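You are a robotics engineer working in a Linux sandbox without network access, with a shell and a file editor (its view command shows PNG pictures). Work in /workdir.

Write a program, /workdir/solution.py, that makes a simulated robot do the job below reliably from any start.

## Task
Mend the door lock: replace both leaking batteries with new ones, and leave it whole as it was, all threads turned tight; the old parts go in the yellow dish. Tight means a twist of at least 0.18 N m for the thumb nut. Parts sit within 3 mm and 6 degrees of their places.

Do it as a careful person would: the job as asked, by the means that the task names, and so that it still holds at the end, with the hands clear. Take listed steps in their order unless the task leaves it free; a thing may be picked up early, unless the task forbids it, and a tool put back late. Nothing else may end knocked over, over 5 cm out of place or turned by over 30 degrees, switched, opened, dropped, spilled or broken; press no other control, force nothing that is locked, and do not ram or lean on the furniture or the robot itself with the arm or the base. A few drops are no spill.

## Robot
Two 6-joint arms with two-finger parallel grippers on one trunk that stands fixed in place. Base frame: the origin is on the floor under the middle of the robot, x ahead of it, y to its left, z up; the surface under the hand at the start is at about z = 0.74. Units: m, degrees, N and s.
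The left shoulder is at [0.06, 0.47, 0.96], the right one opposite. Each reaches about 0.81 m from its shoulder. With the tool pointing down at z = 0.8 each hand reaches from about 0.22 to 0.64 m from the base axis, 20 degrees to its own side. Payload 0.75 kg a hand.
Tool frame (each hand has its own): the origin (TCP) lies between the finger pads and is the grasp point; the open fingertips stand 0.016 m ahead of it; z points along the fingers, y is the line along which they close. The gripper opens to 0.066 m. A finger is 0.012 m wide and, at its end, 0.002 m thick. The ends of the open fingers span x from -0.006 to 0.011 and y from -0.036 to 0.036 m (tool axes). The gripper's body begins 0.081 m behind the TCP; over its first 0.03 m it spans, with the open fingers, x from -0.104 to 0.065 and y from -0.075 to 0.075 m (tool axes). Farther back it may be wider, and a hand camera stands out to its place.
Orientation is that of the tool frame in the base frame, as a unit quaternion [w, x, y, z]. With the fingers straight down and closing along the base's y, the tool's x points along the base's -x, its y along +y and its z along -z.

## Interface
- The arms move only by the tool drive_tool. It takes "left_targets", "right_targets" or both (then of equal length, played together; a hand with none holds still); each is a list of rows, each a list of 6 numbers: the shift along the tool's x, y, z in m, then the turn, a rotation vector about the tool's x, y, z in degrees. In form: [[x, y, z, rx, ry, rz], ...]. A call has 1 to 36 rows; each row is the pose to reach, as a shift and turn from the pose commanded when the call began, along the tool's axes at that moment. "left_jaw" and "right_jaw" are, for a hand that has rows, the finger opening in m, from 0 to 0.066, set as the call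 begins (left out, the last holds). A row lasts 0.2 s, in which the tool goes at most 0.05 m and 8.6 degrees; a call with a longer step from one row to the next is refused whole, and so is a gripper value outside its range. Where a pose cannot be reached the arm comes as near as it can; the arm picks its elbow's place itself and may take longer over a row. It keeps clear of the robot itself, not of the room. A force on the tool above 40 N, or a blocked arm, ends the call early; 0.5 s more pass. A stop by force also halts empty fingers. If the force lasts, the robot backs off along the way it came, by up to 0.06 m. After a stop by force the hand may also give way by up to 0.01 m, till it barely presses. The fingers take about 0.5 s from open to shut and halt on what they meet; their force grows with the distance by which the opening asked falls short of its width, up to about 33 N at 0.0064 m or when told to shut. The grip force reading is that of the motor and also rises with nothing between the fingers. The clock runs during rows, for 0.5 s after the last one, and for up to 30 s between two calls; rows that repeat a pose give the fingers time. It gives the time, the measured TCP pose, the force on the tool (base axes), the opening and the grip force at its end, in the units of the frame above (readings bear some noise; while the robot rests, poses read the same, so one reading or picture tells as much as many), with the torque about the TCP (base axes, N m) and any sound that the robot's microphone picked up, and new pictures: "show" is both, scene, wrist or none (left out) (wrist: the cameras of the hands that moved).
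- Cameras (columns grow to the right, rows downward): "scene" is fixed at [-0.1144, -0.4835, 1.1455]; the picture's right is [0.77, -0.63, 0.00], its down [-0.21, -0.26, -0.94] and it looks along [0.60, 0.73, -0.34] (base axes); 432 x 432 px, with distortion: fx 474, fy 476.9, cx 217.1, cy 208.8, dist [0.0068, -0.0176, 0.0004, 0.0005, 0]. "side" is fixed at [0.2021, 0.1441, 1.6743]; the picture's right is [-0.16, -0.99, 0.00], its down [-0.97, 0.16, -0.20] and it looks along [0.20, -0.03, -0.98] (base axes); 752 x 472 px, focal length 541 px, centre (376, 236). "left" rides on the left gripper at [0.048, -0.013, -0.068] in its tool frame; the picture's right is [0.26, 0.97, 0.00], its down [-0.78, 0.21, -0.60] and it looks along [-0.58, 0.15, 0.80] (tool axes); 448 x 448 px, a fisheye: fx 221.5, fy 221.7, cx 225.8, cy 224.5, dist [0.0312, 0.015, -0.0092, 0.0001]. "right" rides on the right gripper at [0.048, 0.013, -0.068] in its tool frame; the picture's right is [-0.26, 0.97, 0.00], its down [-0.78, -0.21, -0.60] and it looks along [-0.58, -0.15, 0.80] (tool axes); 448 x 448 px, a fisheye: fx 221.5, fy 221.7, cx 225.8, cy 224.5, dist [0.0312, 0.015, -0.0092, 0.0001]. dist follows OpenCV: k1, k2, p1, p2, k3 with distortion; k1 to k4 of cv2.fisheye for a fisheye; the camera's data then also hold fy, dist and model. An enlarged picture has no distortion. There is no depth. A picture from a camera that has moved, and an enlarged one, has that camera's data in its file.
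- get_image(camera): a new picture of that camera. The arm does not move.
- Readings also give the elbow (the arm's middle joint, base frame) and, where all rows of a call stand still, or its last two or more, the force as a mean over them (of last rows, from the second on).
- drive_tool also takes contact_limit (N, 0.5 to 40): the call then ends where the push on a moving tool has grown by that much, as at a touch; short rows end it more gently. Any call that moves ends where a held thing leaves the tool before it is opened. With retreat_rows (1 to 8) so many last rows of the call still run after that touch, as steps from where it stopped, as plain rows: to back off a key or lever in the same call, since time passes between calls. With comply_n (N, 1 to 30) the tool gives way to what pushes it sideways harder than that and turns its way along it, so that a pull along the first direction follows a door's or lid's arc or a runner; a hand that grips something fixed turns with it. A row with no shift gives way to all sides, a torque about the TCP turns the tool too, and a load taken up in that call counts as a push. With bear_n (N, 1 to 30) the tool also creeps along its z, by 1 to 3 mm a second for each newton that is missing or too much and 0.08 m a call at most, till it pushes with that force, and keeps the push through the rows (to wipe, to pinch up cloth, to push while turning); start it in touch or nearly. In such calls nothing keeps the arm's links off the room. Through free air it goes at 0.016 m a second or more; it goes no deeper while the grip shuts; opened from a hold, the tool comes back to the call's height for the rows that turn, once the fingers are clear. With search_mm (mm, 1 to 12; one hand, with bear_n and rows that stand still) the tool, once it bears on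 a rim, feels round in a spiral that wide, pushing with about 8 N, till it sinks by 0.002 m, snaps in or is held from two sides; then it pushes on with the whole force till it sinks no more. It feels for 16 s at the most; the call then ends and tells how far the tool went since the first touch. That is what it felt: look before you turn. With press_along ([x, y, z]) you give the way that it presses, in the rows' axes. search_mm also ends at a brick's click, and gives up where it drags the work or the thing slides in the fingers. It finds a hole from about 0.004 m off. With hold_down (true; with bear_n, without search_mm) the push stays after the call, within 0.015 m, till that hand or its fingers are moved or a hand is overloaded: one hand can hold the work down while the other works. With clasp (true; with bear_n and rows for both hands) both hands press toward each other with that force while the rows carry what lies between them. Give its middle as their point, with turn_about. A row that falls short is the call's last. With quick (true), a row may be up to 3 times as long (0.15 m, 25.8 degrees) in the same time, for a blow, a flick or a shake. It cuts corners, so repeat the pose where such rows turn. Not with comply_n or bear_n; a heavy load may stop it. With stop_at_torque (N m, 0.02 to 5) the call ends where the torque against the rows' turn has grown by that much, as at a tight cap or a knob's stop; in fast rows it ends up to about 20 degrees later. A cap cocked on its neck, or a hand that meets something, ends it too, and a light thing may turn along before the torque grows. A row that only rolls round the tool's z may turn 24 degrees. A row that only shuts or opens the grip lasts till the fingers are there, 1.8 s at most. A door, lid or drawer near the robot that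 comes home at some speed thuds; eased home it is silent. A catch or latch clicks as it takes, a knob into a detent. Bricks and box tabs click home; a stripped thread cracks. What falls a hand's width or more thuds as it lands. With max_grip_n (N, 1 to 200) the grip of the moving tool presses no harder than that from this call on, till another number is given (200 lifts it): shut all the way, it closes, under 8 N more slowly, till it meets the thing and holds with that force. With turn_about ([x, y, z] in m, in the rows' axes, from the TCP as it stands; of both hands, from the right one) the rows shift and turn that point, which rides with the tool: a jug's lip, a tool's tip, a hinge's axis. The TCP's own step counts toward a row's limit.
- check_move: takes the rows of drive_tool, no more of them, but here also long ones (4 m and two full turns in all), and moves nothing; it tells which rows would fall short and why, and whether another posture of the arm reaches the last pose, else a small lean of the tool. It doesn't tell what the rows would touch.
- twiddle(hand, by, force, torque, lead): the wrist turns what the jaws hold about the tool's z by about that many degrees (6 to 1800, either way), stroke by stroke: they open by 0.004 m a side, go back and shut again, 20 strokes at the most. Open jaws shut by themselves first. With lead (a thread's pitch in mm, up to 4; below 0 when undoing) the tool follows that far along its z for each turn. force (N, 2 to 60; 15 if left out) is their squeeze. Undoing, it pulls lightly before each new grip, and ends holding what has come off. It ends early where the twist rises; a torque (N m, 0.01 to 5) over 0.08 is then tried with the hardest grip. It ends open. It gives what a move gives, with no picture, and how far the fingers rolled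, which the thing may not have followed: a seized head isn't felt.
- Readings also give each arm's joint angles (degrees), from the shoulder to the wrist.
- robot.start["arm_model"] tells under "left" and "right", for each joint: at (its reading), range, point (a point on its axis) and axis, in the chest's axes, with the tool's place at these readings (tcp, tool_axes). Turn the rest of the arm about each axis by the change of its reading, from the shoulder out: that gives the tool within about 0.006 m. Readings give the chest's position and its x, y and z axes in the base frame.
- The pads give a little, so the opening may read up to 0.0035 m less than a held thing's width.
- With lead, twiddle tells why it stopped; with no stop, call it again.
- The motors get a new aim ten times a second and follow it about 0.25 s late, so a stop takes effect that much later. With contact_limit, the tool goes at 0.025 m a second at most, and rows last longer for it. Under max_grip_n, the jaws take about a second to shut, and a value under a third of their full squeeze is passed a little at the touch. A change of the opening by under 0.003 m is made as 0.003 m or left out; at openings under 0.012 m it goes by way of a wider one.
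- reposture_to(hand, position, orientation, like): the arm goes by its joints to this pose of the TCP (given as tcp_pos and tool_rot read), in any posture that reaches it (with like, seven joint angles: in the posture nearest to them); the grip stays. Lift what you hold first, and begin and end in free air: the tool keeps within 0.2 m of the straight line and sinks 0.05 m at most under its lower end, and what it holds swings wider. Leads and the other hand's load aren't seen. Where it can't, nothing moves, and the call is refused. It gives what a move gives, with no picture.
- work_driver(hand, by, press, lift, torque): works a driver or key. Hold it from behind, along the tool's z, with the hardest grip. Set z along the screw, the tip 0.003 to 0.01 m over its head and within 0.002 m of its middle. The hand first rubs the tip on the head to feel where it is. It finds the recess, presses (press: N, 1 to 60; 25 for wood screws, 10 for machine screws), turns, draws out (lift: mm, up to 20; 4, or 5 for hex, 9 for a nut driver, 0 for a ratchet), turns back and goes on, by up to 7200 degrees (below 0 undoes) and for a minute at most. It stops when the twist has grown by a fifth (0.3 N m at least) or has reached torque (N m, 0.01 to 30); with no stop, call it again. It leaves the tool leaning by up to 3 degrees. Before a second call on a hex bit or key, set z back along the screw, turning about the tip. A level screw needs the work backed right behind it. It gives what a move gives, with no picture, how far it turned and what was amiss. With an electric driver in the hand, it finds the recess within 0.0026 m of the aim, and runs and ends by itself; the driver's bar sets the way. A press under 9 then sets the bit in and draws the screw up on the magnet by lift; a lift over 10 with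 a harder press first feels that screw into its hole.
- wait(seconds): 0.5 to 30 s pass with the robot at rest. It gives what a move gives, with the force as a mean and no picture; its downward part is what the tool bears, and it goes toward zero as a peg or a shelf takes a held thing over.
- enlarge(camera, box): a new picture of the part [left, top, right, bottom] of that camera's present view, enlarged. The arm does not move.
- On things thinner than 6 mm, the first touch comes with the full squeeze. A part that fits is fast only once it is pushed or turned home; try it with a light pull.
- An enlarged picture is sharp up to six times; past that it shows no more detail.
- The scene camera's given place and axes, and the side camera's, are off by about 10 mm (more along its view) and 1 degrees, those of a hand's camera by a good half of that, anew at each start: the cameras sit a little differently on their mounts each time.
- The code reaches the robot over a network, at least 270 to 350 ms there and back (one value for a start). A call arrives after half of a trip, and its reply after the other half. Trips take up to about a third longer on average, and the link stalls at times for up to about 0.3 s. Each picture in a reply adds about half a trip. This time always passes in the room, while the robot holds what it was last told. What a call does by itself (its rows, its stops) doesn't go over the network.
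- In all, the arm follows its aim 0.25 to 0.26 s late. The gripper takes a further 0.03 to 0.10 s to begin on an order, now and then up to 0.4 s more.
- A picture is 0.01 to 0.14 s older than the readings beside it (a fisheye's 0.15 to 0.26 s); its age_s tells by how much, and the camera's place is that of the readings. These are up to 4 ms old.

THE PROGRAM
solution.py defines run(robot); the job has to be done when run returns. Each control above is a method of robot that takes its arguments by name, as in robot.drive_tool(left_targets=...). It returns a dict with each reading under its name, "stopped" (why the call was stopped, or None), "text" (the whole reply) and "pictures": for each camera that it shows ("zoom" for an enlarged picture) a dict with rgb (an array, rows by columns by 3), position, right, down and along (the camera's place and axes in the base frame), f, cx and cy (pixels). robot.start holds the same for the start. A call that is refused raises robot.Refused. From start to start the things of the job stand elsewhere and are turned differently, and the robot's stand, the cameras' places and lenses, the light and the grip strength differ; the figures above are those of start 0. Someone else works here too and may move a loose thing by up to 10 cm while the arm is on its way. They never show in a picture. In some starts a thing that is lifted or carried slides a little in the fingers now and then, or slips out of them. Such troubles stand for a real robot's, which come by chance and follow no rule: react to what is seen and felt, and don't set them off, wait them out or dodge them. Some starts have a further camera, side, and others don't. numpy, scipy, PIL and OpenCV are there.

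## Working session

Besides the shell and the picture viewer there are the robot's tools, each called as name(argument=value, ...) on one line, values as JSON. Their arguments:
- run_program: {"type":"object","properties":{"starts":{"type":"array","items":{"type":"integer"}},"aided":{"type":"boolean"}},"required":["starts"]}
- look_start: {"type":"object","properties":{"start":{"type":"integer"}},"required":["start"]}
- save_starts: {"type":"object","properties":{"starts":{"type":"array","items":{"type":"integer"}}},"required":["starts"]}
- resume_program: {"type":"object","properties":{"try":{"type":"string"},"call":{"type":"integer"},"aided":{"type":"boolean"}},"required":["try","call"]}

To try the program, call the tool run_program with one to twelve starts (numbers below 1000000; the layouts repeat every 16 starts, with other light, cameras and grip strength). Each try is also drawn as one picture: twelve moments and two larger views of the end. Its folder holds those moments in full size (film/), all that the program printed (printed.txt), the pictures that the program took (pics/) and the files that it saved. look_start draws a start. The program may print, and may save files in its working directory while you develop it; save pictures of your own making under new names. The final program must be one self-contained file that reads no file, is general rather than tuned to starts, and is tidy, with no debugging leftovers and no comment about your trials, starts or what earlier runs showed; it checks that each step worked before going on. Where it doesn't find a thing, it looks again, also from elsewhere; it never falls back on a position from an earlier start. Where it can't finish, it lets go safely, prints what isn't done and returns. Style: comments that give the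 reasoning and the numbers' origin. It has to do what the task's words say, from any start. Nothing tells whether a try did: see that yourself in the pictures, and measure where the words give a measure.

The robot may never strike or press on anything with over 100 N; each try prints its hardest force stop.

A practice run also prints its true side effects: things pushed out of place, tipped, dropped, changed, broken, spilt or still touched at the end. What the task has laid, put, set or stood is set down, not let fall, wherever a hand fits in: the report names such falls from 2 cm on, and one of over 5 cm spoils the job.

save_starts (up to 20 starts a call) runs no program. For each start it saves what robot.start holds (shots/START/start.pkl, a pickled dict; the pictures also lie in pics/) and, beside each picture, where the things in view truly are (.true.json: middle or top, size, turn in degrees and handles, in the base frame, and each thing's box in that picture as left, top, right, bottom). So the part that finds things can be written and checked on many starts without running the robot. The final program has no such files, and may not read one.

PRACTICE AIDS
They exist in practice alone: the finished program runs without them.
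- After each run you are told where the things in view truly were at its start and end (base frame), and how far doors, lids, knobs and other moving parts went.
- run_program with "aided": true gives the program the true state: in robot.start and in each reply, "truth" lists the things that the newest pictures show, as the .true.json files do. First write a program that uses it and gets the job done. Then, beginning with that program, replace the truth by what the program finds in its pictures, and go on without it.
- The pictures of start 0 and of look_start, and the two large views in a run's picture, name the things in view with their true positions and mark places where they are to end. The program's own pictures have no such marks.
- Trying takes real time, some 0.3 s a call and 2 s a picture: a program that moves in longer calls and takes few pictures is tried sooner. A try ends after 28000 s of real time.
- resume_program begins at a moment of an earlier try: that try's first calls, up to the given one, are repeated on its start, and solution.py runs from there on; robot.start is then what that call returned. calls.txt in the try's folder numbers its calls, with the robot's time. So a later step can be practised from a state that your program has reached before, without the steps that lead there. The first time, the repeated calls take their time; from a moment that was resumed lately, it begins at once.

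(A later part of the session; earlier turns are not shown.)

```bash
cd /workdir; cat dev/p3_cam.py dev/p4_fit.py dev/p5_shapes.py
```

```text
class View:
    def __init__(self, picture):
        self.rgb = picture["rgb"]
        self.image = self.rgb.astype(np.float32)
        self.soft = cv2.GaussianBlur(self.image, (0, 0), 1.5)
        self.grain = max(0.15, 1.5 * np.median(np.abs(cv2.Sobel(cv2.blur(self.image @ LIGHT, (3, 3)), -1, 1, 0) / 8)))
        self.focal = np.array([picture["f"], picture.get("fy", picture["f"])])
        self.centre = np.array([picture["cx"], picture["cy"]])
        self.fisheye = picture["dist"] if picture.get("model") == "fisheye" else None

    def project(self, P):
        if self.fisheye is None:
            return P[..., :2] / np.maximum(P[..., 2:], 1e-4) * self.focal + self.centre
        r = np.maximum(np.hypot(P[..., 0], P[..., 1]), 1e-9)
        t = np.arctan2(r, P[..., 2])
        bent = t * np.polyval([*self.fisheye[::-1], 1], t * t)
        return P[..., :2] * (bent / r)[..., None] * self.focal + self.centre

    def ray(self, pixels):
        m = (np.asarray(pixels, float) - self.centre) / self.focal
        if self.fisheye is None:
            return unit(np.concatenate([m, np.ones_like(m[..., :1])], -1))
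        t = bent = np.maximum(norm(m, axis=-1), 1e-9)
        for _ in range(8):
            t = bent / np.polyval([*self.fisheye[::-1], 1], t * t)
        return np.concatenate([m * (np.sin(t) / bent)[..., None], np.cos(t)[..., None]], -1)

    def shows(self, P, margin=4):
        pixels = self.project(P)
        inside = (pixels > margin) & (pixels < np.array(self.rgb.shape[1::-1]) - 1 - margin)
        return inside.all(-1) & (P[..., 2] > 0.01) & (unit(P)[..., 2] > 0.48)

    def sample(self, pixels, image=None):
        flat = pixels.reshape(len(pixels), -1, 2).astype(np.float32)
        colours = cv2.remap(self.image if image is None else image, flat, None, cv2.INTER_LINEAR,
                            borderMode=cv2.BORDER_REPLICATE)
        return colours.reshape(*pixels.shape[:-1], -1)


ANY = np.zeros(3)
LIGHT = np.array([0.58, 0.58, 0.58])
WARM = np.array([0.7, 0.3, -1.0])
RED = np.array([1.0, -1.3, 0.3])
BLUE = np.array([-0.8, -0.2, 1.0])
ORANGE = np.array([1.0, -0.2, -0.8])
GREY = np.array([0.3, -2.4, 1.6])


def edge_rows(points, tangents, inward, tone, weight, slack):
    ones = np.ones((len(points), 1))
    return np.c_[points, unit(tangents) * ones, unit(inward) * ones, tone * ones, weight * ones, slack * ones]


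def carry(T, rows):
    return np.c_[apply(T, rows[:, :3]), rows[:, 3:6] @ T[:3, :3].T, rows[:, 6:9] @ T[:3, :3].T, rows[:, 9:]]


def line_rows(a, b, inward, tone, weight, step=2 * MM, slack=0.0):
    a, b = np.array(a, float), np.array(b, float)
    n = int(np.clip(round(norm(b - a) / step), 2, 60))
    t = (np.arange(n)[:, None] + 0.75) / (n + 0.5)
    return edge_rows(a + t * (b - a), b - a, inward, tone, weight, slack)


def ring_rows(centre, radius, tone, weight, slack=0.0):
    n = max(14, int(radius / (0.3 * MM)))
    t = np.arange(n) * 2 * np.pi / n
    out = np.c_[np.cos(t), np.sin(t), 0 * t]
    return edge_rows(centre + radius * out, np.cross(Z, out), -out, tone, weight, slack)


class Solid(namedtuple("Solid", "place planes half round tone weight", defaults=(None, False, None, 1.0))):
    def heights(self, points):
        return apply(inv(self.place), points) @ self.planes[:, :3].T - self.planes[:, 3]

    def hides(self, points, eye, grow):
        a, b = self.heights(points) - grow, self.heights(eye) - grow
        t = a / np.where(a == b, 1e-12, a - b)
        return np.where(a >= b, t, 0).max(1).clip(min=0) < np.where(a < b, t, 1).min(1).clip(max=1)

    def outline(self, eye):
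        eye, half, rows = apply(inv(self.place), eye), self.half, []
        faces = lambda point, normal: ((eye - point) * normal).sum(-1) > 0
        if self.round:
            for end in (-Z, Z):
                rim = ring_rows(half[2] * end, half[0], self.tone, self.weight)
                rim = rim[faces(rim[:, :3], -rim[:, 6:9]) != faces(rim[:, :3], end)]
                rim[:, 6:9] = unit(rim[:, 6:9] - end)
                rows.append(rim)
            if norm(eye[:2]) > half[0]:
                for side in (-1, 1):
                    out = rot([0, 0, heading(eye) + side * np.degrees(np.arccos(half[0] / norm(eye[:2])))]) @ X
                    rows.append(line_rows(half * (out - Z), half * (out + Z), -out, self.tone, self.weight))
        else:
            for along, u, v in ((X, Y, Z), (Y, Z, X), (Z, X, Y)):
                for a, b in ((u, v), (u, -v), (-u, v), (-u, -v)):
                    if faces(half * a, a) != faces(half * b, b):
                        rows.append(line_rows(half * (a + b - along), half * (a + b + along), -a - b,
                                              self.tone, self.weight))
        return carry(self.place, np.vstack(rows))


class Shape:
    def __init__(self):
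        self.rows, self.solids, self.outlined = [np.zeros((0, 14))], [], []

    def line(self, a, b, inward, tone=ANY, weight=1.0, **options):
        self.rows.append(line_rows(a, b, inward, tone, weight, **options))
        return self

    def ring(self, centre, radius, tone=ANY, weight=1.0, slack=0.0):
        self.rows.append(ring_rows(np.array(centre), radius, tone, weight, slack))
        return self

    def frame(self, centre, half_x, half_y, tone=ANY, weight=1.0, corner=0.0, **options):
        for along, across, a, b in ((X, Y, half_x, half_y), (Y, X, half_y, half_x)):
            for s in (-1, 1):
                middle = centre + s * b * across
                self.line(middle - (a - corner) * along, middle + (a - corner) * along, -s * across, tone, weight, **options)
        return self

    def solid(self, solid):
        self.solids.append(solid)
        self.outlined += [solid] * (solid.tone is not None)
        return self

    def box(self, centre, half, tone=None, weight=1.0):
        planes = np.c_[np.r_[np.eye(3), -np.eye(3)], np.tile(half, 2)]
        return self.solid(Solid(shift(*centre), planes, np.array(half), False, tone, weight))

    def basin(self, half, wall, tone):
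        self.outlined += Shape().box((0, 0, 0), half, tone).solids
        for side in (X, -X, Y, -Y):
            self.box(side * (np.array(half) - wall / 2), np.where(side, wall / 2, half))
        return self

    def post(self, x, y, foot, top, radius, tone=None, weight=1.0):
        t, half = np.arange(24) * np.pi / 12, np.array([radius, radius, (top - foot) / 2])
        planes = np.r_[np.c_[np.cos(t), np.sin(t), 0 * t, np.full(24, 0.995 * radius)], [[*Z, half[2]], [*-Z, half[2]]]]
        return self.solid(Solid(shift(x, y, (foot + top) / 2), planes, half, True, tone, weight))

    def wedge(self, *faces):
        planes = np.array([[*unit(normal), unit(normal) @ point] for point, normal in faces])
        return self.solid(Solid(np.eye(4), planes))

    def add(self, other, place=np.eye(4), edges=True):
        self.rows += [carry(place, rows) for rows in other.rows if edges]
        self.solids += [solid._replace(place=place @ solid.place) for solid in other.solids]
        self.outlined += [solid._replace(place=place @ solid.place) for solid in other.outlined if edges]
        return self

    def hides(self, points, eye, grow):
        hidden = np.zeros(len(points), bool)
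        for solid in self.solids:
            hidden |= solid.hides(points, eye, grow)
        return hidden

    def edges(self, eye):
        rows = np.vstack(self.rows + [solid.outline(eye) for solid in self.outlined])
        return rows[~self.hides(rows[:, :3], eye, -0.2 * MM)]


class Obstacles:
    def __init__(self, shape):
        planes = [(solid.planes * [1, 1, 1, -1]) @ inv(solid.place) for solid in shape.solids]
        self.planes, self.firsts = np.vstack(planes), np.cumsum([0] + [len(p) for p in planes[:-1]])

    def clearance(self, points):
        heights = self.planes[:, :3] @ points.T + self.planes[:, 3:]
        return np.maximum.reduceat(heights, self.firsts).min(0)


def nudge(T, x):
    return T @ pose(rot(x[3:]), x[:3])


def gap(A, B):
    D = inv(A) @ B
    return np.r_[D[:3, 3], rotvec(D)]


class Sketch:
    def __init__(self, view, shape, T, blind):
        e = shape.edges(inv(T)[:3, 3])
        P = apply(T, e[:, :3])
        e = e[view.shows(P) & ~blind.hides(P, np.zeros(3), 0.7 * MM)]
        self.pixels, self.weights = view.project(apply(T, e[:, :3])), e[:, 12]
        towards = lambda d: (view.project(apply(T, e[:, :3] + 1e-5 * d)) - self.pixels) / 1e-5
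        normals = unit(towards(e[:, 3:6]))[:, ::-1] * [1, -1]
        self.normals = normals * np.where((towards(e[:, 6:9]) * normals).sum(1) < 0, -1, 1)[:, None]
        self.tones = e[:, 9:12]
        G = np.stack([towards(axis) for axis in np.eye(3)], 2)
        self.slack = e[:, 13] * norm(towards(e[:, 6:9]), axis=1)
        self.motion = np.concatenate([G, np.radians(np.cross(e[:, None, :3], G))], 2)


def toned(slopes, tones):
    return np.where(tones.any(-1), (slopes * tones).sum(-1), np.abs(slopes @ LIGHT))


def edge_candidates(view, sketch, reach):
    s = np.arange(-reach - 2, reach + 2.01, 0.5)
    across, along = sketch.normals[:, None, None], sketch.normals[:, None, None, ::-1] * [1, -1]
    grid = sketch.pixels[:, None, None] + s[:, None, None] * across + np.arange(-2, 3)[:, None] * along
    strips = view.sample(grid).mean(2)
    g = toned(2 * gaussian_filter1d(strips, 1.5, axis=1, order=1, mode="nearest"), sketch.tones[:, None])
    left, mid, right = g[:, :-2], g[:, 1:-1], g[:, 2:]
    peaks = np.where((mid >= left) & (mid > right) & (mid > 0), mid, 0)
    best = np.argsort(-peaks, axis=1)[:, :6]
    pick = lambda a: np.take_along_axis(a, best, 1)
    offset = s[1:-1][best] + 0.25 * pick(left - right) / np.minimum(pick(left - 2 * mid + right), -1e-6)
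    strength = pick(peaks)
    clear = strength ** 2 / (strength ** 2 + (3 * view.grain) ** 2)
    return np.clip(offset, -reach - 2, reach + 2), clear ** 2 * (strength / np.maximum(strength[:, :1], 1e-6)) ** 0.35


FEWEST = 16
Fit = namedtuple("Fit", "place information share count")


def fit(view, shape, blind, guess, covariance, start, reaches=(8, 4, 2)):
    prior, T = block_diag(inv(covariance), 1 / 0.5 ** 2), start
    for reach in reaches:
        sketch = Sketch(view, shape, T, blind)
        if len(sketch.pixels) < FEWEST:
            return Fit(guess, np.zeros((6, 6)), 0.0, 0)
        offsets, merit = edge_candidates(view, sketch, reach + int(sketch.slack.max()))
        J = np.c_[np.einsum("nij,ni->nj", sketch.motion, sketch.normals), sketch.tones.any(1)]
        x, away = np.zeros(7), np.r_[gap(guess, T), 0]
        for sigma in np.geomspace(reach / 2, max(0.5, reach / 5), 6):
            miss, variance = offsets - (J @ x)[:, None], sigma ** 2 + sketch.slack ** 2
            belief = merit * np.exp(-0.5 * miss ** 2 / variance[:, None])
            belief *= (sketch.weights / (belief.sum(1) + 0.15) / (variance + 1))[:, None]
            H = J.T @ (J * belief.sum(1)[:, None])
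            x += np.linalg.solve(H + prior, J.T @ (belief * miss).sum(1) - prior @ (away + x))
        T = nudge(T, x[:6])
    found = (merit * (np.abs(offsets - (J @ x)[:, None]) < 1.2 + sketch.slack[:, None])).max(1)
    information = H[:6, :6] - np.outer(H[:6, 6], H[6, :6]) / (H[6, 6] + prior[6, 6])
    return Fit(T, information, float(np.average(found, weights=sketch.weights)), len(found))


def search(view, shape, blind, guess, covariance, tries=4):
    sketch = Sketch(view, shape, guess, blind)
    if len(sketch.pixels) < FEWEST:
        return Fit(guess, np.zeros((6, 6)), 0.0, 0)
    some = slice(None, None, len(sketch.pixels) // 160 + 1)
    random, root = np.random.default_rng(0), np.linalg.cholesky(covariance)
    x = 1.2 * random.normal(size=(2500, 6)) @ root.T
    for narrower in (0.3, 0.12, 0):
        moves = np.einsum("nij,kj->kni", sketch.motion[some], x)
        slopes = (view.sample(sketch.pixels[some] + moves + 3 * sketch.normals[some], view.soft)
                  - view.sample(sketch.pixels[some] + moves - 3 * sketch.normals[some], view.soft))
        g = np.maximum(toned(slopes, sketch.tones[some]), 0)
        order = np.argsort(-(g / (g + 15)) @ sketch.weights[some])
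        x, moves = x[order], moves[order]
        if narrower:
            x = np.vstack([x[:40], np.repeat(x[:40], 20, 0) + narrower * random.normal(size=(800, 6)) @ root.T])
    starts = [guess]
    while len(x) and len(starts) < tries:
        starts.append(nudge(guess, x[0]))
        other = np.sqrt(((moves - moves[0]) ** 2).sum(2).mean(1)) > 5
        x, moves = x[other], moves[other]
    fits = [fit(view, shape, blind, guess, covariance, T, (6, 4, 2)) for T in starts]
    strain = lambda f: gap(guess, f.place) @ np.linalg.solve(covariance, gap(guess, f.place))
    return max(fits, key=lambda f: f.share - 0.004 * strain(f))


TIP = 0.016
PAD = 3.2 * MM
STUD_X, BAY_X = 0.05, 0.019
PILLAR_TOP, STUD_TOP, COVER_TOP, CELL_SEAT = 0.021, 0.043, 0.034, 0.011
CELL_RADIUS, NUT_RADIUS = 8.22 * MM, 12.6 * MM
PLATE_CENTRE, PLATE_HALF = np.array([-0.057, 0, -0.008]), np.array([0.135, 0.034, 0.008])
TABLE_Z, TRAY_Z, DISH_Z, PLATE_Z = 0.74, 0.746, 0.75, 0.762


def fingers(width):
    shape = Shape()
    for s in (-1, 1):
        front, back = np.array([8.13 * MM, s * width / 2, TIP]), np.array([-1.75 * MM, s * width / 2, TIP])
        outer = front + [0.23 * MM, s * 1.28 * MM, 0]
        shape.line(front, back, s * Y, -LIGHT, step=0.6 * MM)
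        shape.line(back, back + 0.016 * np.array([-0.139, 0, -1]), X + s * Y, -LIGHT, step=1 * MM)
        shape.line(outer, outer + 0.022 * np.array([0.211, s * 0.406, -1]), -X - s * Y, -LIGHT, step=1 * MM)
        shape.wedge((front, Z), (front, -s * Y), (back, [-1, 0, 0.139]), (outer, [1, 0, 0.211]),
                    (outer, [0, s, 0.406]), (-0.08 * Z, -Z))
    return shape


def finger_points(width):
    d, u, v, s = np.meshgrid(np.r_[0:30:2.5, 30:61:6] * MM, np.linspace(0, 1, 5), (0, 0.5, 1), (-1, 1))
    points = np.stack([-1.75 * MM - 0.139 * d + u * (10.15 * MM + 0.35 * d),
                       s * (width / 2 + v * (1.3 * MM + 0.406 * d)), TIP - d], -1)
    return points[(u % 1 == 0) | (v % 1 == 0)]


BODY = np.vstack([block((0.0845, 0.075, 0), (-0.0195, 0, -0.081), 0.018), block((0.017, 0.03, 0), (0.048, 0, -0.06), 0.018)])
STAND = Shape().box((0, 0, 0.415), (0.17, 0.8, 0.415))


def lock_shape():
    shape = Shape().frame(-0.057 * X - 1.1 * MM * Z, 0.136, 0.035, LIGHT, 0.7, 0.013, step=3 * MM, slack=1 * MM)
    shape.box(PLATE_CENTRE, PLATE_HALF)
    shape.post(-0.15, 0, 0, 0.048, 0.014).box((-0.15, 0.048, 0.042), (0.011, 0.056, 0.006))
    for s in (-1, 1):
        plus = np.array([s * 32.5, 20.5, 0]) * MM
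        for along in (X, -X, Y, -Y):
            for across in (np.cross(along, Z), np.cross(Z, along)):
                shape.line(plus + (1.6 * along + across) * MM, plus + (4.5 * along + across) * MM, -across, RED)
        shape.post(s * STUD_X, 0, 0, PILLAR_TOP, 5.9 * MM, -LIGHT)
        shape.post(s * STUD_X, 0, PILLAR_TOP, STUD_TOP - 1.5 * MM, 2.5 * MM, ANY)
        shape.ring((s * STUD_X, 0, STUD_TOP), 1.45 * MM)
        shape.box((s * BAY_X, 0, 1.2 * MM), (6.4 * MM, 0.017, 1.2 * MM), -LIGHT)
        for end in (-1, 1):
            shape.box((s * BAY_X, end * 0.0192, 0.009), (0.006, 0.002, 0.009))
            for side in (-1, 1):
                shape.box((s * BAY_X + side * 10.4 * MM, end * 0.012, 6.5 * MM), (1.3 * MM, 2.8 * MM, 6.5 * MM), -LIGHT)
    return shape


def cell_shape(body):
    upright = Shape().post(0, 0, -16.2 * MM, 7.4 * MM if body.any() else 14.6 * MM, CELL_RADIUS, body, 2)
    upright.post(0, 0, 7.4 * MM, 14.6 * MM, CELL_RADIUS, RED, 2)
    if not body.any():
        upright.ring(7.4 * MM * Z, CELL_RADIUS, RED, 2).rows[-1][:, 6:9] = Z
    return Shape().add(upright, pose(rot([0, 90, 0])))


def nut_shape():
    shape = Shape().post(0, 0, -7 * MM, 6.3 * MM, NUT_RADIUS)
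    return shape.ring(6.4 * MM * Z, NUT_RADIUS, WARM, 1.5, 0.35 * MM).ring(6.6 * MM * Z, 3 * MM, -WARM, 1, 0.25 * MM)


def cover_shape():
    shape = Shape().frame(0.017 * Z, 0.066, 0.029, corner=1.5 * MM).box((0, 0, 0), (0.066, 0.029, 0.017))
    return shape.ring((STUD_X, 0, 0.017), 3.5 * MM, -LIGHT, 3.5).ring((-STUD_X, 0, 0.017), 3.5 * MM, -LIGHT, 3.5)


def strap_shape():
    shape = Shape().box((0, 0, 0), (0.058, 0.008, 4.5 * MM), ORANGE)
    return shape.ring((STUD_X, 0, 4.5 * MM), 3.6 * MM, -LIGHT, 0.5).ring((-STUD_X, 0, 4.5 * MM), 3.6 * MM, -LIGHT, 0.5)


def rest_shape():
    shape = Shape().box(-4.5 * MM * Z, (0.04, 0.024, 3 * MM), LIGHT)
    return shape.box(3 * MM * Z, (0.033, 0.015, 4.5 * MM))


def leaflet_shape():
    return Shape().wedge((0 * Z, [0, -1, 0.73]), (0.215 * X, X), (-0.215 * X, -X), (0.2 * Y, Y), (0 * Z, -Z))


Patch = namedtuple("Patch", "colour x y half_x half_y")
Kind = namedtuple("Kind", "name shape half yaws face patches bite crisp", defaults=(None,) * 5 + (1.0,))

LOCK = Kind("lock", lock_shape(), (0.07, 0.034, PLATE_Z - TRAY_Z), (0, 180), 0.048,
            [Patch("yellow", x, 0, 0.011, 0.011) for x in (-STUD_X, STUD_X)])
NUT = Kind("thumb nut", nut_shape(), (NUT_RADIUS, NUT_RADIUS, 0.007), (0, 1), 0.003, [Patch("yellow", 0, 0, 0.012, 0.012)], 5 * MM)
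COVER = Kind("cover", cover_shape(), (0.066, 0.029, 0.017), (0, 180), 0.005, [Patch("dark", 0, 0, 0.068, 0.031)], 2 * MM, 0.75)
STRAP = Kind("strap", strap_shape(), (0.058, 0.008, 4.5 * MM), (0, 180), 0.002, [Patch("orange", 0, 0, 0.058, 0.008)], 3.3 * MM)
FRESH = Kind("fresh cell", cell_shape(BLUE), (0.017, CELL_RADIUS, CELL_RADIUS), (0, 360), 0,
             [Patch("blue", -0.004, 0, 0.012, 0.008), Patch("red", 0.011, 0, 0.003, 0.007)], 6 * MM)
LEAKING = Kind("leaking cell", cell_shape(ANY), FRESH.half, (0, 360), 0,
               [Patch("brown", -0.004, 0, 0.012, 0.008), Patch("red", 0.011, 0, 0.003, 0.007)], 6 * MM)
DISH = Kind("yellow dish", Shape().basin((0.06, 0.045, 0.0125), 3 * MM, WARM), (0.06, 0.045, 0.0125), (0, 180), 0.005,
            [Patch("yellow", 0, 0, 0.06, 0.045)])
TRAY = Kind("tray", Shape().basin((0.29, 0.15, 0.007), 6 * MM, GREY), (0.29, 0.15, 0.007), (0, 180), 0.007,
            [Patch("not green", 0, 0, 0.29, 0.15)])
REST = Kind("cell rest", rest_shape(), (0.04, 0.024, 7.5 * MM), (0, 180), -0.002, [Patch("white", 0, 0, 0.04, 0.024)])
TUB = Kind("tub", Shape().basin((0.06, 0.04, 0.01), 3 * MM, -LIGHT), (0.06, 0.04, 0.01), (0, 180), 0.005,
           [Patch("deep green", 0, 0, 0.06, 0.04)])
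LEAFLET = Kind("leaflet", leaflet_shape(), (0.21, 0, 0), (-120, -60), 0, [Patch("white", 0, 0.01, 0.21, 0.01)])
CELLS = FRESH, LEAKING
```

```bash
cd /workdir; cat dev/p6_spot.py dev/p7_scene.py
```

```text
BENCH_LOW, BENCH_HIGH = np.array([0.17, -0.46]), np.array([0.72, 0.60])


def colour_mask(rgb, seen, colour):
    r, g, b = np.moveaxis(rgb + 5.0, -1, 0)
    light = r + g + b
    green = (g * g > 1.16 * r * b) & (r < 1.15 * g)
    table = np.median(light[green & seen]) if (green & seen).any() else light.max()
    grey = ~green & (b > 0.7 * r) & (b < 1.3 * r)
    return {"blue": (b > 1.6 * r) & (b > 1.2 * g),
            "red": (r > 1.65 * g) & (b > 0.65 * g),
            "orange": (r > 1.55 * g) & (b < 0.65 * g),
            "yellow": (r > 1.1 * g) & (r < 1.6 * g) & (b < 0.55 * g),
            "brown": (r > 1.1 * g) & (r < 1.65 * g) & (b > 0.42 * g) & (b < 0.85 * g),
            "deep green": (g > 1.25 * r) & (g > 1.25 * b),
            "not green": ~green,
            "white": grey & (light > table),
            "dark": grey & (light < 0.47 * table)}[colour]


def spot(shots, kind, floor=TRAY_Z, least=0.4):
    size = min(min(p.half_x, p.half_y) for p in kind.patches)
    step, border = np.clip(size / 8, 2 * MM, 4 * MM), np.clip(size / 4, 5 * MM, 0.02)
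    xs, ys = (np.arange(a, b, step) for a, b in zip(BENCH_LOW, BENCH_HIGH))
    points = np.stack(np.broadcast_arrays(xs[:, None], ys, floor + kind.half[2] + kind.face), -1)
    looks = [shot.colours(points) for shot in shots]
    times = sum(seen for _, seen in looks)
    maps = {p.colour: np.dstack([sum(colour_mask(rgb, seen, p.colour) & seen for rgb, seen in looks) / times.clip(1),
                                 times.clip(0, 1)]).astype(np.float32) for p in kind.patches}
    lead = kind.patches[0]
    anchors = points[cv2.blur(maps[lead.colour][..., 0], (5, 5)) > 0.3]
    anchors = anchors[np.random.default_rng(0).permutation(len(anchors))[:3000]]
    if not len(anchors):
        return []

    def share(turn, colour, x, y, half_x, half_y, least_seen):
        u, v = np.meshgrid(*(np.linspace(-0.9, 0.9, int(np.clip(h / step, 3, 10))) * h for h in (half_x, half_y)))
        grid = apply(turn, np.c_[u.ravel() + x - lead.x, v.ravel() + y - lead.y, 0 * u.ravel()])
        cells = ((anchors[:, None, :2] + grid[:, :2] - BENCH_LOW) / step)[..., ::-1].astype(np.float32)
        hit, seen = cv2.remap(maps[colour], cells, None, cv2.INTER_LINEAR).mean(1).T
        return hit / np.maximum(seen, least_seen)

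    low, high = kind.yaws
    turns = [spin(yaw) for yaw in np.arange(low, high, np.degrees(border / max(kind.half)) * 0.8)]
    scores = []
    for turn in turns:
        fits = []
        for colour, x, y, a, b in kind.patches:
            sides = [(x, y - b - border, a, border / 2), (x, y + b + border, a, border / 2),
                     (x - a - border, y, border / 2, b), (x + a + border, y, border / 2, b)]
            spill = np.array([share(turn, colour, *side, 0.3) for side in sides[:1 if kind is LEAFLET else 4]])
            fits.append(share(turn, colour, x, y, a, b, 0.7) - (spill.max(0) + spill.mean(0)) / 2)
        scores.append((np.min(fits, axis=0) + np.mean(fits, axis=0)) / 2)
    best, way, found = np.max(scores, axis=0), np.argmax(scores, axis=0), []
    while best.max() > least:
        i = best.argmax()
        found.append((best[i], shift(*anchors[i]) @ turns[way[i]] @ shift(-lead.x, -lead.y, -kind.face)))
        best[norm(anchors - anchors[i], axis=1) < 1.6 * max(kind.half)] = 0
    return found


def spread(xy, z, tilt, yaw):
    return np.array([xy * MM, xy * MM, z * MM, tilt, tilt, yaw])


class Thing:
    def __init__(self, kind):
        self.kind, self.place, self.holder = kind, None, None

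    @property
    def known(self):
        return self.place is not None and (not isinstance(self.holder, Thing) or self.holder.known)

    @property
    def world(self):
        if isinstance(self.holder, Arm):
            return self.holder.tool @ self.place
        return self.place if self.holder is None else self.holder.world @ self.place

    @property
    def centre(self):
        return self.world[:3, 3]

    def covers(self, point):
        return self.place is not None and (np.abs(apply(inv(self.world), point)[:2]) < self.kind.half[:2]).all()

    def extent(self, margin):
        return apply(self.world, block(np.array(self.kind.half) + margin))


class Shot:
    def __init__(self, arm, view):
        self.arm, self.view, self.q, self.width = arm, view, arm.q, arm.width

    @property
    def camera(self):
        return self.arm.tool_at(self.q) @ self.arm.mount

    def colours(self, points):
        P, mount = apply(inv(self.camera), points), self.arm.mount
        hidden = fingers(self.width).hides(apply(mount, P).reshape(-1, 3), mount[:3, 3], 2 * MM).reshape(P.shape[:-1])
        steep = unit(self.camera[:3, 3] - points)[..., 2] > 0.6
        return self.view.sample(self.view.project(P)), self.view.shows(P) & steep & ~hidden


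class Scene:
    def __init__(self, robot):
        self.robot = robot
        self.arms = Arm(robot, "left"), Arm(robot, "right")
        self.slots, self.P, self.last_look, self.missing = {}, np.zeros((0, 0)), {}, []
        for arm in self.arms:
            self.reset(arm, np.r_[1.0, 1.0, 1.0, 2.5, 2.5, 2.5, spread(6, 6, 0.5, 0.5)])

    @property
    def things(self):
        return [key for key in self.slots if isinstance(key, Thing) and key.known]

    def reset(self, key, doubt):
        if key not in self.slots:
            self.slots[key] = len(self.P) + np.arange(len(doubt))
            self.P = block_diag(self.P, np.eye(len(doubt)))
        self.P[self.slots[key]] = self.P[:, self.slots[key]] = 0
        self.loosen(key, doubt)

    def loosen(self, key, doubt):
        i, root = self.slots[key][:len(doubt)], np.diag(doubt)
        if isinstance(key, Thing):
            root = np.kron(np.eye(2), key.place[:3, :3].T) @ root
        self.P[np.ix_(i, i)] += root @ root.T

    def put(self, thing, place, doubt, holder=None):
        thing.place, thing.holder = place, holder
        self.reset(thing, doubt)

    def relative(self, arm, thing, x):
        base = np.eye(4) if thing.holder is arm else inv(arm.tool_at(arm.q + x[:6])) @ thing.world @ inv(thing.place)
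        return inv(nudge(arm.mount, x[6:12])) @ base @ nudge(thing.place, x[12:])

    def shapes(self, arm, thing):
        own, others = Shape().add(thing.kind.shape), Shape()
        if thing.kind.name != "fingers":
            others.add(fingers(arm.width), inv(arm.mount), False)
        for other in self.things:
            if other.holder is thing:
                own.add(other.kind.shape, other.place, other.kind is NUT and other not in self.missing)
            elif other is not thing:
                others.add(other.kind.shape, inv(arm.camera) @ other.world, False)
        return own, others

    def match(self, shot, thing):
        arm = shot.arm
        guess = self.relative(arm, thing, np.zeros(18))
        H = np.array([gap(guess, self.relative(arm, thing, 1e-5 * e)) / 1e-5 for e in np.eye(18)]).T
        i = np.r_[self.slots[arm], self.slots[thing]]
        scatter = spread(0.03, 0.03, 0.03, 0.03) if thing.holder is arm else spread(0.15, 0.3, 0.15, 0.07)
        S = H @ self.P[np.ix_(i, i)] @ H.T + np.diag(scatter ** 2)
        found = search(shot.view, *self.shapes(arm, thing), guess, S)
        found = found._replace(share=found.share / thing.kind.crisp)
        report(self, arm, shot.view, thing, guess, found, S)
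        return found, gap(guess, found.place), S, self.P[:, i] @ H.T @ inv(S)

    def measure(self, shot, thing, least=0.5):
        found, surprise, S, gain = self.match(shot, thing)
        if found.share < least or surprise @ np.linalg.solve(S, surprise) > 60:
            return False
        x = gain @ surprise
        self.P -= gain @ (S - inv(inv(S) + found.information)) @ gain.T
        self.P = (self.P + self.P.T) / 2
        for key, i in self.slots.items():
            if isinstance(key, Arm):
                key.offsets, key.mount = key.offsets + x[i[:6]], nudge(key.mount, x[i[6:]])
            elif key.place is not None:
                key.place = nudge(key.place, x[i])
        return True

    def track(self, shot, thing, doubts, least=0.5):
        known = self.P.copy()
        for doubt in doubts:
            self.loosen(thing, doubt)
            if self.measure(shot, thing, least):
                return True
        self.P = known
        return False

    def probe(self, shot, thing, doubt):
        known = self.P.copy()
        self.loosen(thing, doubt)
        found, surprise, *_ = self.match(shot, thing)
        self.P = known
        return found, surprise

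    def identify(self, shot, thing, places, doubt, holder=None, least=0.5):
        def share(place):
            self.put(thing, place, doubt, holder)
            return self.match(shot, thing)[0].share

        self.put(thing, max(places, key=share) if len(places) > 1 else places[0], doubt, holder)
        if not self.measure(shot, thing, least):
            thing.place = None
        return thing.place is not None

    def picture(self, arm, points=None):
        moved = norm(arm.q[:3] - self.last_look.get(arm, arm.q)[:3])
        self.loosen(arm, np.array([1, 1, 1, 3, 3, 3]) * (0.005 + 0.002 * moved))
        self.last_look[arm] = arm.q
        if points is None:
            return Shot(arm, View(self.robot.get_image(camera=arm.side)["pictures"][arm.side]))
        lens = View(self.robot.start["pictures"][arm.side])
        pixels = lens.project(apply(inv(arm.camera), points))
        size = np.array(lens.rgb.shape[1::-1])
        half = np.clip(np.ptp(pixels, axis=0).max() / 2, 40, 135)
        middle = np.clip((pixels.min(0) + pixels.max(0)) / 2, half, size - 1 - half)
        box = [int(v) for v in np.r_[middle - half, middle + half]]
        return Shot(arm, View(self.robot.enlarge(camera=arm.side, box=box)["pictures"]["zoom"]))

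    def find_mount(self, arm):
        for opening in (0.05, 0.02):
            arm.jaws(opening)
            tips = Thing(Kind("fingers", fingers(arm.width)))
            shot = self.picture(arm, apply(arm.tool, block((0.017, opening / 2 + 0.02, 0), (PAD, 0, TIP))))
            seen = self.identify(shot, tips, [np.eye(4)], spread(0.05, 0.05, 0.05, 0.05), arm, 0.7)
            tips.place = None
            if not seen:
                return False
        return True
```

```bash
cd /workdir; cat dev/p8_hands.py; cat dev/hooks.py dev/r3.py
```

```text
Grip = namedtuple("Grip", "arm turn pitch slant", defaults=(0, 0, 0))
Spot = namedtuple("Spot", "point yaw lean")

HOVER = 0.045
WIDE, NARROW = 0.011, 0.003
SLIDE = np.array([1.2 * MM, 0.15 * MM, 1.0 * MM, 0.4, 3.0, 0.4])
DRIFTS = np.array([spread(0.4, 0.05, 0.03, 0.3), spread(4, 0.3, 0.2, 4), spread(12, 0.5, 0.3, 10)])


def level(T, up=Z):
    side = unit(np.cross(up, T[:3, 0]))
    return pose(np.c_[T[:3, 0], side, np.cross(T[:3, 0], side)], T[:3, 3])


def hull(kind):
    if kind in CELLS:
        return np.array([rot([a, 0, 0]) @ p for a in range(0, 360, 30) for p in block((0.016, 0, 0), CELL_RADIUS * Z, 0.012)])
    if kind is NUT:
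        return np.array([rot([0, 0, a]) @ p for a in range(0, 360, 30) for p in block((0, 0, kind.half[2]), NUT_RADIUS * X)])
    return block(kind.half, step=0.012)


def grip_width(kind, grip):
    return 2 * kind.half[0 if grip.turn % 180 else 1]


def opening_round(width, gap=WIDE):
    return min(0.066, width + gap)


class Hands(Scene):
    def __init__(self, robot):
        super().__init__(robot)
        self.lock, self.tray, self.dish = Thing(LOCK), Thing(TRAY), Thing(DISH)
        self.failed_grips = []

    def load(self, arm):
        return next((thing for thing in self.things if thing.holder is arm), None)

    def other(self, arm):
        return self.arms[arm is self.arms[0]]

    def obstacles(self, but=None):
        shape = Shape().add(STAND)
        for thing in self.things:
            if thing is not but and not isinstance(thing.holder, Arm):
                shape.add(thing.kind.shape, thing.world, False)
        return Obstacles(shape)

    def floor(self, point):
        for basin, height in ((self.dish, DISH_Z), (self.tray, TRAY_Z)):
            if basin.covers(point):
                return height
        return TABLE_Z

    @staticmethod
    def crowding(arm, obstacles, T, opening):
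        body = apply(T, BODY)
        body = min(obstacles.clearance(body).min(), body[:, 2].min() - TRAY_Z) / MM
        leeway = arm.leeway(T) if body > 2 else 0
        if leeway < 2 or not arm.reaches(T @ shift(z=-HOVER)):
            return np.inf
        tips = obstacles.clearance(apply(T, finger_points(opening))).min() / MM
        return max(0, 3 - tips) + 6 * (tips < 0.3) + 0.4 * max(0, 12 - body) + max(0, 6 - leeway)

    def stow(self, arm):
        T = shift(0.30, arm.shoulder[1], 1.0) @ DOWN
        if norm(arm.tool[:3, 3] - T[:3, 3]) > 0.03:
            self.travel(arm, T)

    def travel(self, arm, T, jaw=None):
        load, obstacles = self.load(arm), self.obstacles()
        jaw = None if load else jaw
        points = np.vstack([finger_points(max(arm.width, jaw or 0))[::3], BODY])
        if load:
            points = np.vstack([points, apply(load.place, hull(load.kind))])
        margin = 0.012 if load else 0.025
        path = [arm.q] + arm.line(T, 0.025)
        lifts = []
        for q in path:
            here, lift = apply(arm.tool_at(q), points), 0.0
            while lift < 0.12 and min(obstacles.clearance(here + lift * Z).min(), here[:, 2].min() + lift - TRAY_Z) < margin:
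                lift += 0.005
            lifts.append(lift)
        lifts[0] = lifts[-1] = 0
        raised = [arm.chain.solve(shift(z=lift) @ arm.chain.forward(q)[0], q)
                  for q, lift in zip(path, maximum_filter1d(lifts, 3))]
        self.check(arm, arm.follow([q for q in raised if q is not None] + path[-1:], jaw))

    def lose(self, thing):
        self.put(thing, thing.world, spread(20, 20, 20, 20))
        self.missing.append(thing)

    def check(self, arm, arrived=True):
        load = self.load(arm)
        if load and (arm.width < 6 * MM or "left the tool" in (arm.reply["stopped"] or "")):
            self.lose(load)
            raise Setback("the %s slipped out of the fingers" % load.kind.name)
        if not arrived:
            raise Setback("the %s arm was %s" % (arm.side, arm.reply["stopped"]))

    def go(self, arm, T, step=0.01, **options):
        self.check(arm, arm.move(T, step, **options))

    def lifts(self, arm):
        start = arm.tool
        for _ in range(3):
            self.go(arm, shift(z=0.014) @ start, 0.003)
            state(arm, 'lifts', start)
            if arm.tool[2, 3] - start[2, 3] > 7 * MM:
                return True
        return False

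    def see(self, shot, thing):
        if not self.track(shot, thing, DRIFTS * (0.3 if thing.holder else 1)):
            self.missing.append(thing)
            raise Setback("the %s is not where it was" % thing.kind.name)

    def see_load(self, arm):
        load = self.load(arm)
        self.check(arm)
        seen = self.track(self.picture(arm, load.extent(0.012)), load, (SLIDE, 4 * SLIDE), 0.55)
        if load.kind in CELLS:
            load.place = level(load.place, -Z)
        if not seen: log('LOAD NOT SEEN')
        return seen

    def grip_pose(self, kind, place, grip, gap=WIDE):
        centre, body = place[:3, 3], level(place) if kind in CELLS else place
        closing = body[:3, :3] @ rot([grip.slant, 0, 0]) @ rot([0, 0, grip.turn]) @ Y
        down = unit(closing[2] * closing - Z)
        T = pose(np.c_[np.cross(closing, down), closing, down] @ rot([0, grip.pitch, 0]), centre)
        T = T @ shift(0 if kind is NUT else -PAD, 0, kind.bite - TIP)
        tips = apply(T, finger_points(opening_round(grip_width(kind, grip), gap)))
        sunk = max(0, min(self.floor(centre), centre[2] - kind.half[2]) - 0.7 * MM - tips[:, 2].min()) / -T[2, 2]
        return T @ shift(z=-sunk), sunk

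    def choose_grip(self, thing, detour):
        kind, obstacles, mounted = thing.kind, self.obstacles(thing), thing.holder is self.lock
        cell = kind in CELLS and not mounted
        turns = range(0, 360, 30) if kind is NUT else (0, 90, 180, 270) if cell else (0, 180)
        grips = map(Grip._make, product(self.arms, turns, [0] if mounted else range(-45, 46, 5), range(-40, 41, 5) if cell else [0]))

        def surcharge(grip):
            T, sunk = self.grip_pose(kind, thing.world, grip)[0], self.grip_pose(kind, thing.world, grip, NARROW)[1]
            cost = np.inf if sunk > kind.bite - 1.2 * MM else self.crowding(grip.arm, obstacles, T, opening_round(grip_width(kind, grip)))
            if cost < np.inf:
                cost += 0.8 * sunk / MM + abs(grip.arm.joints_for(T)[5]) / 400 + detour(grip.arm, inv(T) @ thing.world)
            return cost

        grip = cheapest([(abs(grip.pitch) / 10 + abs(grip.slant) / 12 + 2 * (cell and grip.turn % 180 > 0)
                          + 3 * self.failed_grips.count((thing, grip.arm, grip.turn % 180)), grip)
                         for grip in grips if not (grip.slant and grip.turn % 180)
                         and norm((thing.centre - grip.arm.shoulder)[:2]) < 0.62 + 0.0035 * np.hypot(grip.pitch, grip.slant)], surcharge)
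        if grip is None:
            raise Trouble("the %s lies where no hand can take it" % kind.name)
        return grip

    def reach_for(self, thing, grip):
        arm, T = grip.arm, self.grip_pose(thing.kind, thing.world, grip)[0]
        arm.move(T @ shift(z=-0.02), 0.012, jaw=opening_round(grip_width(thing.kind, grip)))
        arm.settle(T @ shift(z=-0.02), 0.7 * MM)
        if not arm.lower(T):
            self.fail_grip(thing, grip, "the fingers did not get round the ")
        state(arm, 'at grip', T)
        deeper = self.grip_pose(thing.kind, thing.world, grip, NARROW)[0]
        if T[2, 3] - deeper[2, 3] > 1 * MM:
            arm.jaws(opening_round(grip_width(thing.kind, grip), NARROW))
            arm.lower(deeper)
            state(arm, 'deeper', deeper)
        elif thing.holder is self.lock and thing.kind in CELLS:
            arm.settle(T, 0.6 * MM)
            state(arm, 'settled', T)

    def fail_grip(self, thing, grip, words):
        self.failed_grips.append((thing, grip.arm, grip.turn % 180))
        raise Setback(words + thing.kind.name)

    def shut_on(self, thing, grip):
        arm = grip.arm
        arm.jaws(0)
        state(arm, 'shut')
        if abs(arm.width + 1 * MM - grip_width(thing.kind, grip)) > 3.5 * MM:
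            self.fail_grip(thing, grip, "the fingers did not close on the ")

    def hold(self, thing, grip):
        held = inv(grip.arm.tool) @ thing.world
        axis = held[:3, 2 if thing.kind is NUT else 0]
        square = axis * ([0, 1, 0] if thing.kind in CELLS and grip.turn % 180 else [1, 0, 1])
        held = pose(turn_onto(axis, square) @ held[:3, :3], held[:3, 3] * [1, 0, 1])
        self.put(thing, held if thing.kind is NUT else level(held, -Z), SLIDE / 2, grip.arm)

    def withdraw(self, arm):
        arm.jaws(opening_round(arm.width + 1 * MM))
        self.go(arm, arm.tool @ shift(z=-HOVER), 0.012)

    def resting_pose(self, arm, spot_):
        thing = self.load(arm)
        T = arm.lean(spot_.point, spot_.lean) @ shift(*spot_.point) @ spin(spot_.yaw) @ inv(thing.place)
        lowest = apply(T, np.vstack([apply(thing.place, hull(thing.kind)), finger_points(arm.width)]))[:, 2].min()
        return shift(z=self.floor(spot_.point) - lowest) @ T

    def choose_spot(self, arm, points, costs, yaws, leans, room, taker=None):
        thing, obstacles = self.load(arm), self.obstacles()
        kind, now = thing.kind, heading(thing.world[:2, 0])
        outline = np.unique((hull(kind) * [1, 1, 0]).round(3), axis=0)
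        outline = np.vstack([outline + 4 * MM * Z, outline + 0.058 * Z])
        usable = (obstacles.clearance(points + 4 * MM * Z) > room + kind.half[1]) & (norm((points - arm.shoulder)[:, :2], axis=1) < 0.7)

        def surcharge(spot_):
            place = shift(*spot_.point) @ spin(spot_.yaw)
            free = obstacles.clearance(apply(place, outline)).min()
            if free < room:
                return np.inf
            cost = 0.1 * max(0, 2 * room - free) / MM + self.crowding(arm, obstacles, self.resting_pose(arm, spot_), opening_round(arm.width))
            if taker and cost < np.inf:
                grips = [self.grip_pose(kind, shift(z=kind.half[2]) @ place, Grip(taker, turn))[0] for turn in (0, 180)]
                cost += min(4, *(self.crowding(taker, obstacles, T, opening_round(2 * kind.half[1] + 6 * MM)) for T in grips))
            return cost

        return cheapest([(cost + abs(wrap(yaw - now)) / 180 + lean / 10, Spot(point, yaw, lean))
                         for point, cost in zip(points[usable], costs[usable]) for yaw in yaws for lean in leans], surcharge)

    def set_down(self, arm, spot_, basin=None):
        thing = self.load(arm)
        self.travel(arm, shift(z=0.035 if basin else 0.02) @ self.resting_pose(arm, spot_))
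        self.see_load(arm)
        if basin:
            before = basin.place
            self.see(self.picture(arm, basin.extent(0.01)), basin)
            spot_ = spot_._replace(point=apply(basin.place @ inv(before), spot_.point))
        T = self.resting_pose(arm, spot_)
        self.go(arm, shift(z=0.012) @ T)
        arm.lower(shift(z=-0.5 * MM) @ T)
        self.check(arm)
        state(arm, 'down', T)
        x, y, _ = thing.centre
        self.put(thing, shift(x, y, self.floor(spot_.point) + thing.kind.half[2]) @ spin(heading(thing.world[:2, 0])), spread(2, 1, 0.5, 4))
        self.withdraw(arm)
        self.see(self.picture(arm, thing.extent(0.025)), thing)


# ---- development hooks ----
import pickle, os, sys, time
np.set_printoptions(precision=2, suppress=True, linewidth=200)
OUT = open('log.txt', 'w'); FITS=open('fits.pkl','wb')
def log(*a): print(*a, file=OUT, flush=True)
class Spy:
    def __init__(s, robot, n=0):
        s.robot = robot; s.start = robot.start; s.Refused = robot.Refused; s.n = n; s.truth = robot.start.get('truth')
    def __getattr__(s, name):
        def call(**kw):
            s.n += 1
            r = getattr(s.robot, name)(**kw)
            if r.get('truth'): s.truth = r['truth']
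            extra = [l for l in r['text'].split('\n') if l and not l.startswith(('left', 'right', 'chest', 'time_s','stops so far','stopped in')) and name != 'enlarge']
            if name in('enlarge','get_image'): extra=[l for l in r['text'].split('\n') if 'heard' in l]; pickle.dump(list(r['pictures'].values())[0],open('raw_%04d.pkl'%s.n,'wb'))
            if extra or r.get('stopped'): log('   #%d %s:' % (s.n, name), r.get('stopped'), extra)
            return r
        return call
import io
class _P(pickle.Pickler):
    def persistent_id(s,o):
        if isinstance(o,Spy): return ('spy',)
        if isinstance(o,type) and globals().get(o.__name__) is o and o.__module__==__name__: return ('name',o.__name__)
        if type(o).__name__=='Kind':
            if o.name=='fingers': return ('name','NUT')
            for k in ('LOCK','NUT','COVER','STRAP','FRESH','LEAKING','DISH','TRAY','REST','TUB','LEAFLET'):
                if globals()[k] is o: return ('name',k)
    def reducer_override(s,o):
        if type(o).__module__==__name__ and hasattr(o,'__dict__') and not isinstance(o,type): return (_new_object,(type(o),),o.__dict__)
        return NotImplemented
import copyreg
_new_object=copyreg._reconstructor
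class _P(_P):
    def reducer_override(s,o):
        if type(o).__module__==__name__ and hasattr(o,'__dict__') and not isinstance(o,type): return (copyreg._reconstructor,(type(o),object,None),o.__dict__)
        return NotImplemented
def checkpoint(name, spy, obj):
    with open('ck_%s.pkl' % name, 'wb') as f: _P(f).dump((spy.n, spy.start, obj))
    log('CHECKPOINT', name, 'call', spy.n)
def restore(path, spy):
    class U(pickle.Unpickler):
        def persistent_load(s,p): return spy if p[0]=='spy' else globals()[p[1]]
    spy.n, spy.start, obj = U(open(path,'rb')).load()
    return obj
def restore_old(path, spy, *objs):
    spy.n, spy.start, st = pickle.load(open(path, 'rb'))
    for o, d in zip(objs, st):
        o.__dict__.update(d); o.robot = spy
        o.chain = Chain.__new__(Chain); o.chain.__dict__.update(d['chain'])
_count=[0]
def report(scene, arm, view, thing, guess, found, S):
    n=scene.robot.n; _count[0]+=1; g=gap(guess,found.place)
    log('   see #%d %s %-10s share %.2f n %d chi %.0f moved %s %s' % (n, arm.side[0], thing.kind.name, found.share, found.count, g@np.linalg.solve(S,g), np.round(g[:3]*1000,1), np.round(g[3:],1)))
    pickle.dump(dict(n=n,kind=thing.kind.name,held=thing.holder is arm,guess=guess,found=found.place,share=found.share,S=S,width=arm.width,mount=arm.mount,camera=arm.camera,
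        parts=[(o.kind.name,o.place) for o in scene.things if o.holder is thing],others=[(o.kind.name,o.world) for o in scene.things if o.holder is not thing and o is not thing]),FITS); FITS.flush()
    im=np.clip((view.rgb/255.)**.75*255,0,255).astype('u1'); shape,b=scene.shapes(arm,thing)
    for u in Sketch(view,shape,found.place,b).pixels: cv2.circle(im,tuple(np.round(u).astype(int)),0,(0,255,0),-1)
    cv2.putText(im,'%.2f'%found.share,(4,30),0,.5,(255,255,255),1)
    cv2.imwrite('see_%04d_%s.jpg'%(n,thing.kind.name.replace(' ','_')),im[...,::-1],[1,92])
def snap(arm, tag, box=None):
    r = arm.robot.get_image(camera=arm.side) if box is None else arm.robot.enlarge(camera=arm.side, box=box)
    p = r['pictures'][arm.side if box is None else 'zoom']
    pickle.dump(dict(p, read=arm.read, q=arm.q, mount=arm.mount, offsets=arm.offsets, tool=arm.tool, width=arm.width, truth=r.get('truth')), open('pic_%s.pkl' % tag, 'wb'))
    return p
def state(arm, tag, T=None):
    log('%10s' % tag, '#%d t %.0f' % (arm.robot.n, arm.reply['time_s']), 'p', arm.tool[:3, 3] * 1000, '' if T is None else 'err %s rot %s' % ((arm.tool[:3, 3] - T[:3, 3]) * 1000, rotvec(arm.tool @ inv(T))), 'w %.1f' % (arm.width * 1000), 'F', arm.force, 'q6 %.0f' % arm.q[5])
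def everything(job):
    log('      TRUTH', [(t['name'][:8], t['centre'], t['yaw'], t['tilt']) for t in (job.robot.truth or []) if 'centre' in t])
def facts(job, names=('door lock',)):
    log('      truth', [(t['name'][:6], t['centre'], t['yaw'], t['tilt']) for t in (job.robot.truth or []) if t['name'] in names and 'centre' in t])
def listing(job):
    for t in job.things: log('   thing', t.kind.name, t.centre * 1000, '%.0f' % heading(t.world[:2, 0]), 'tilt %.1f' % angle(t.world[:3, 2], Z))
    for a in job.arms: log('   offsets', a.offsets)
FROM=None   # (try, step)
def run(robot):
    robot=Spy(robot); job=Job(robot); k0=0
    try:
        if FROM: job=restore('/workdir/runs/%s/ck_%d.pkl'%FROM,robot); k0=FROM[1]
        else: job.survey(); listing(job)
        for k,(step,thing) in list(enumerate(job.steps()))[k0:]:
            checkpoint(k,robot,job); log('STEP',k,step.__name__,thing.kind.name)
            job.persist(step,thing)
        checkpoint(12,robot,job); listing(job)
        log('DONE'); print('DONE')
    except (Trouble, robot.Refused) as e:
        log('TROUBLE',e); print('TROUBLE',e); listing(job)
    for arm in job.arms: job.leave(arm)
```

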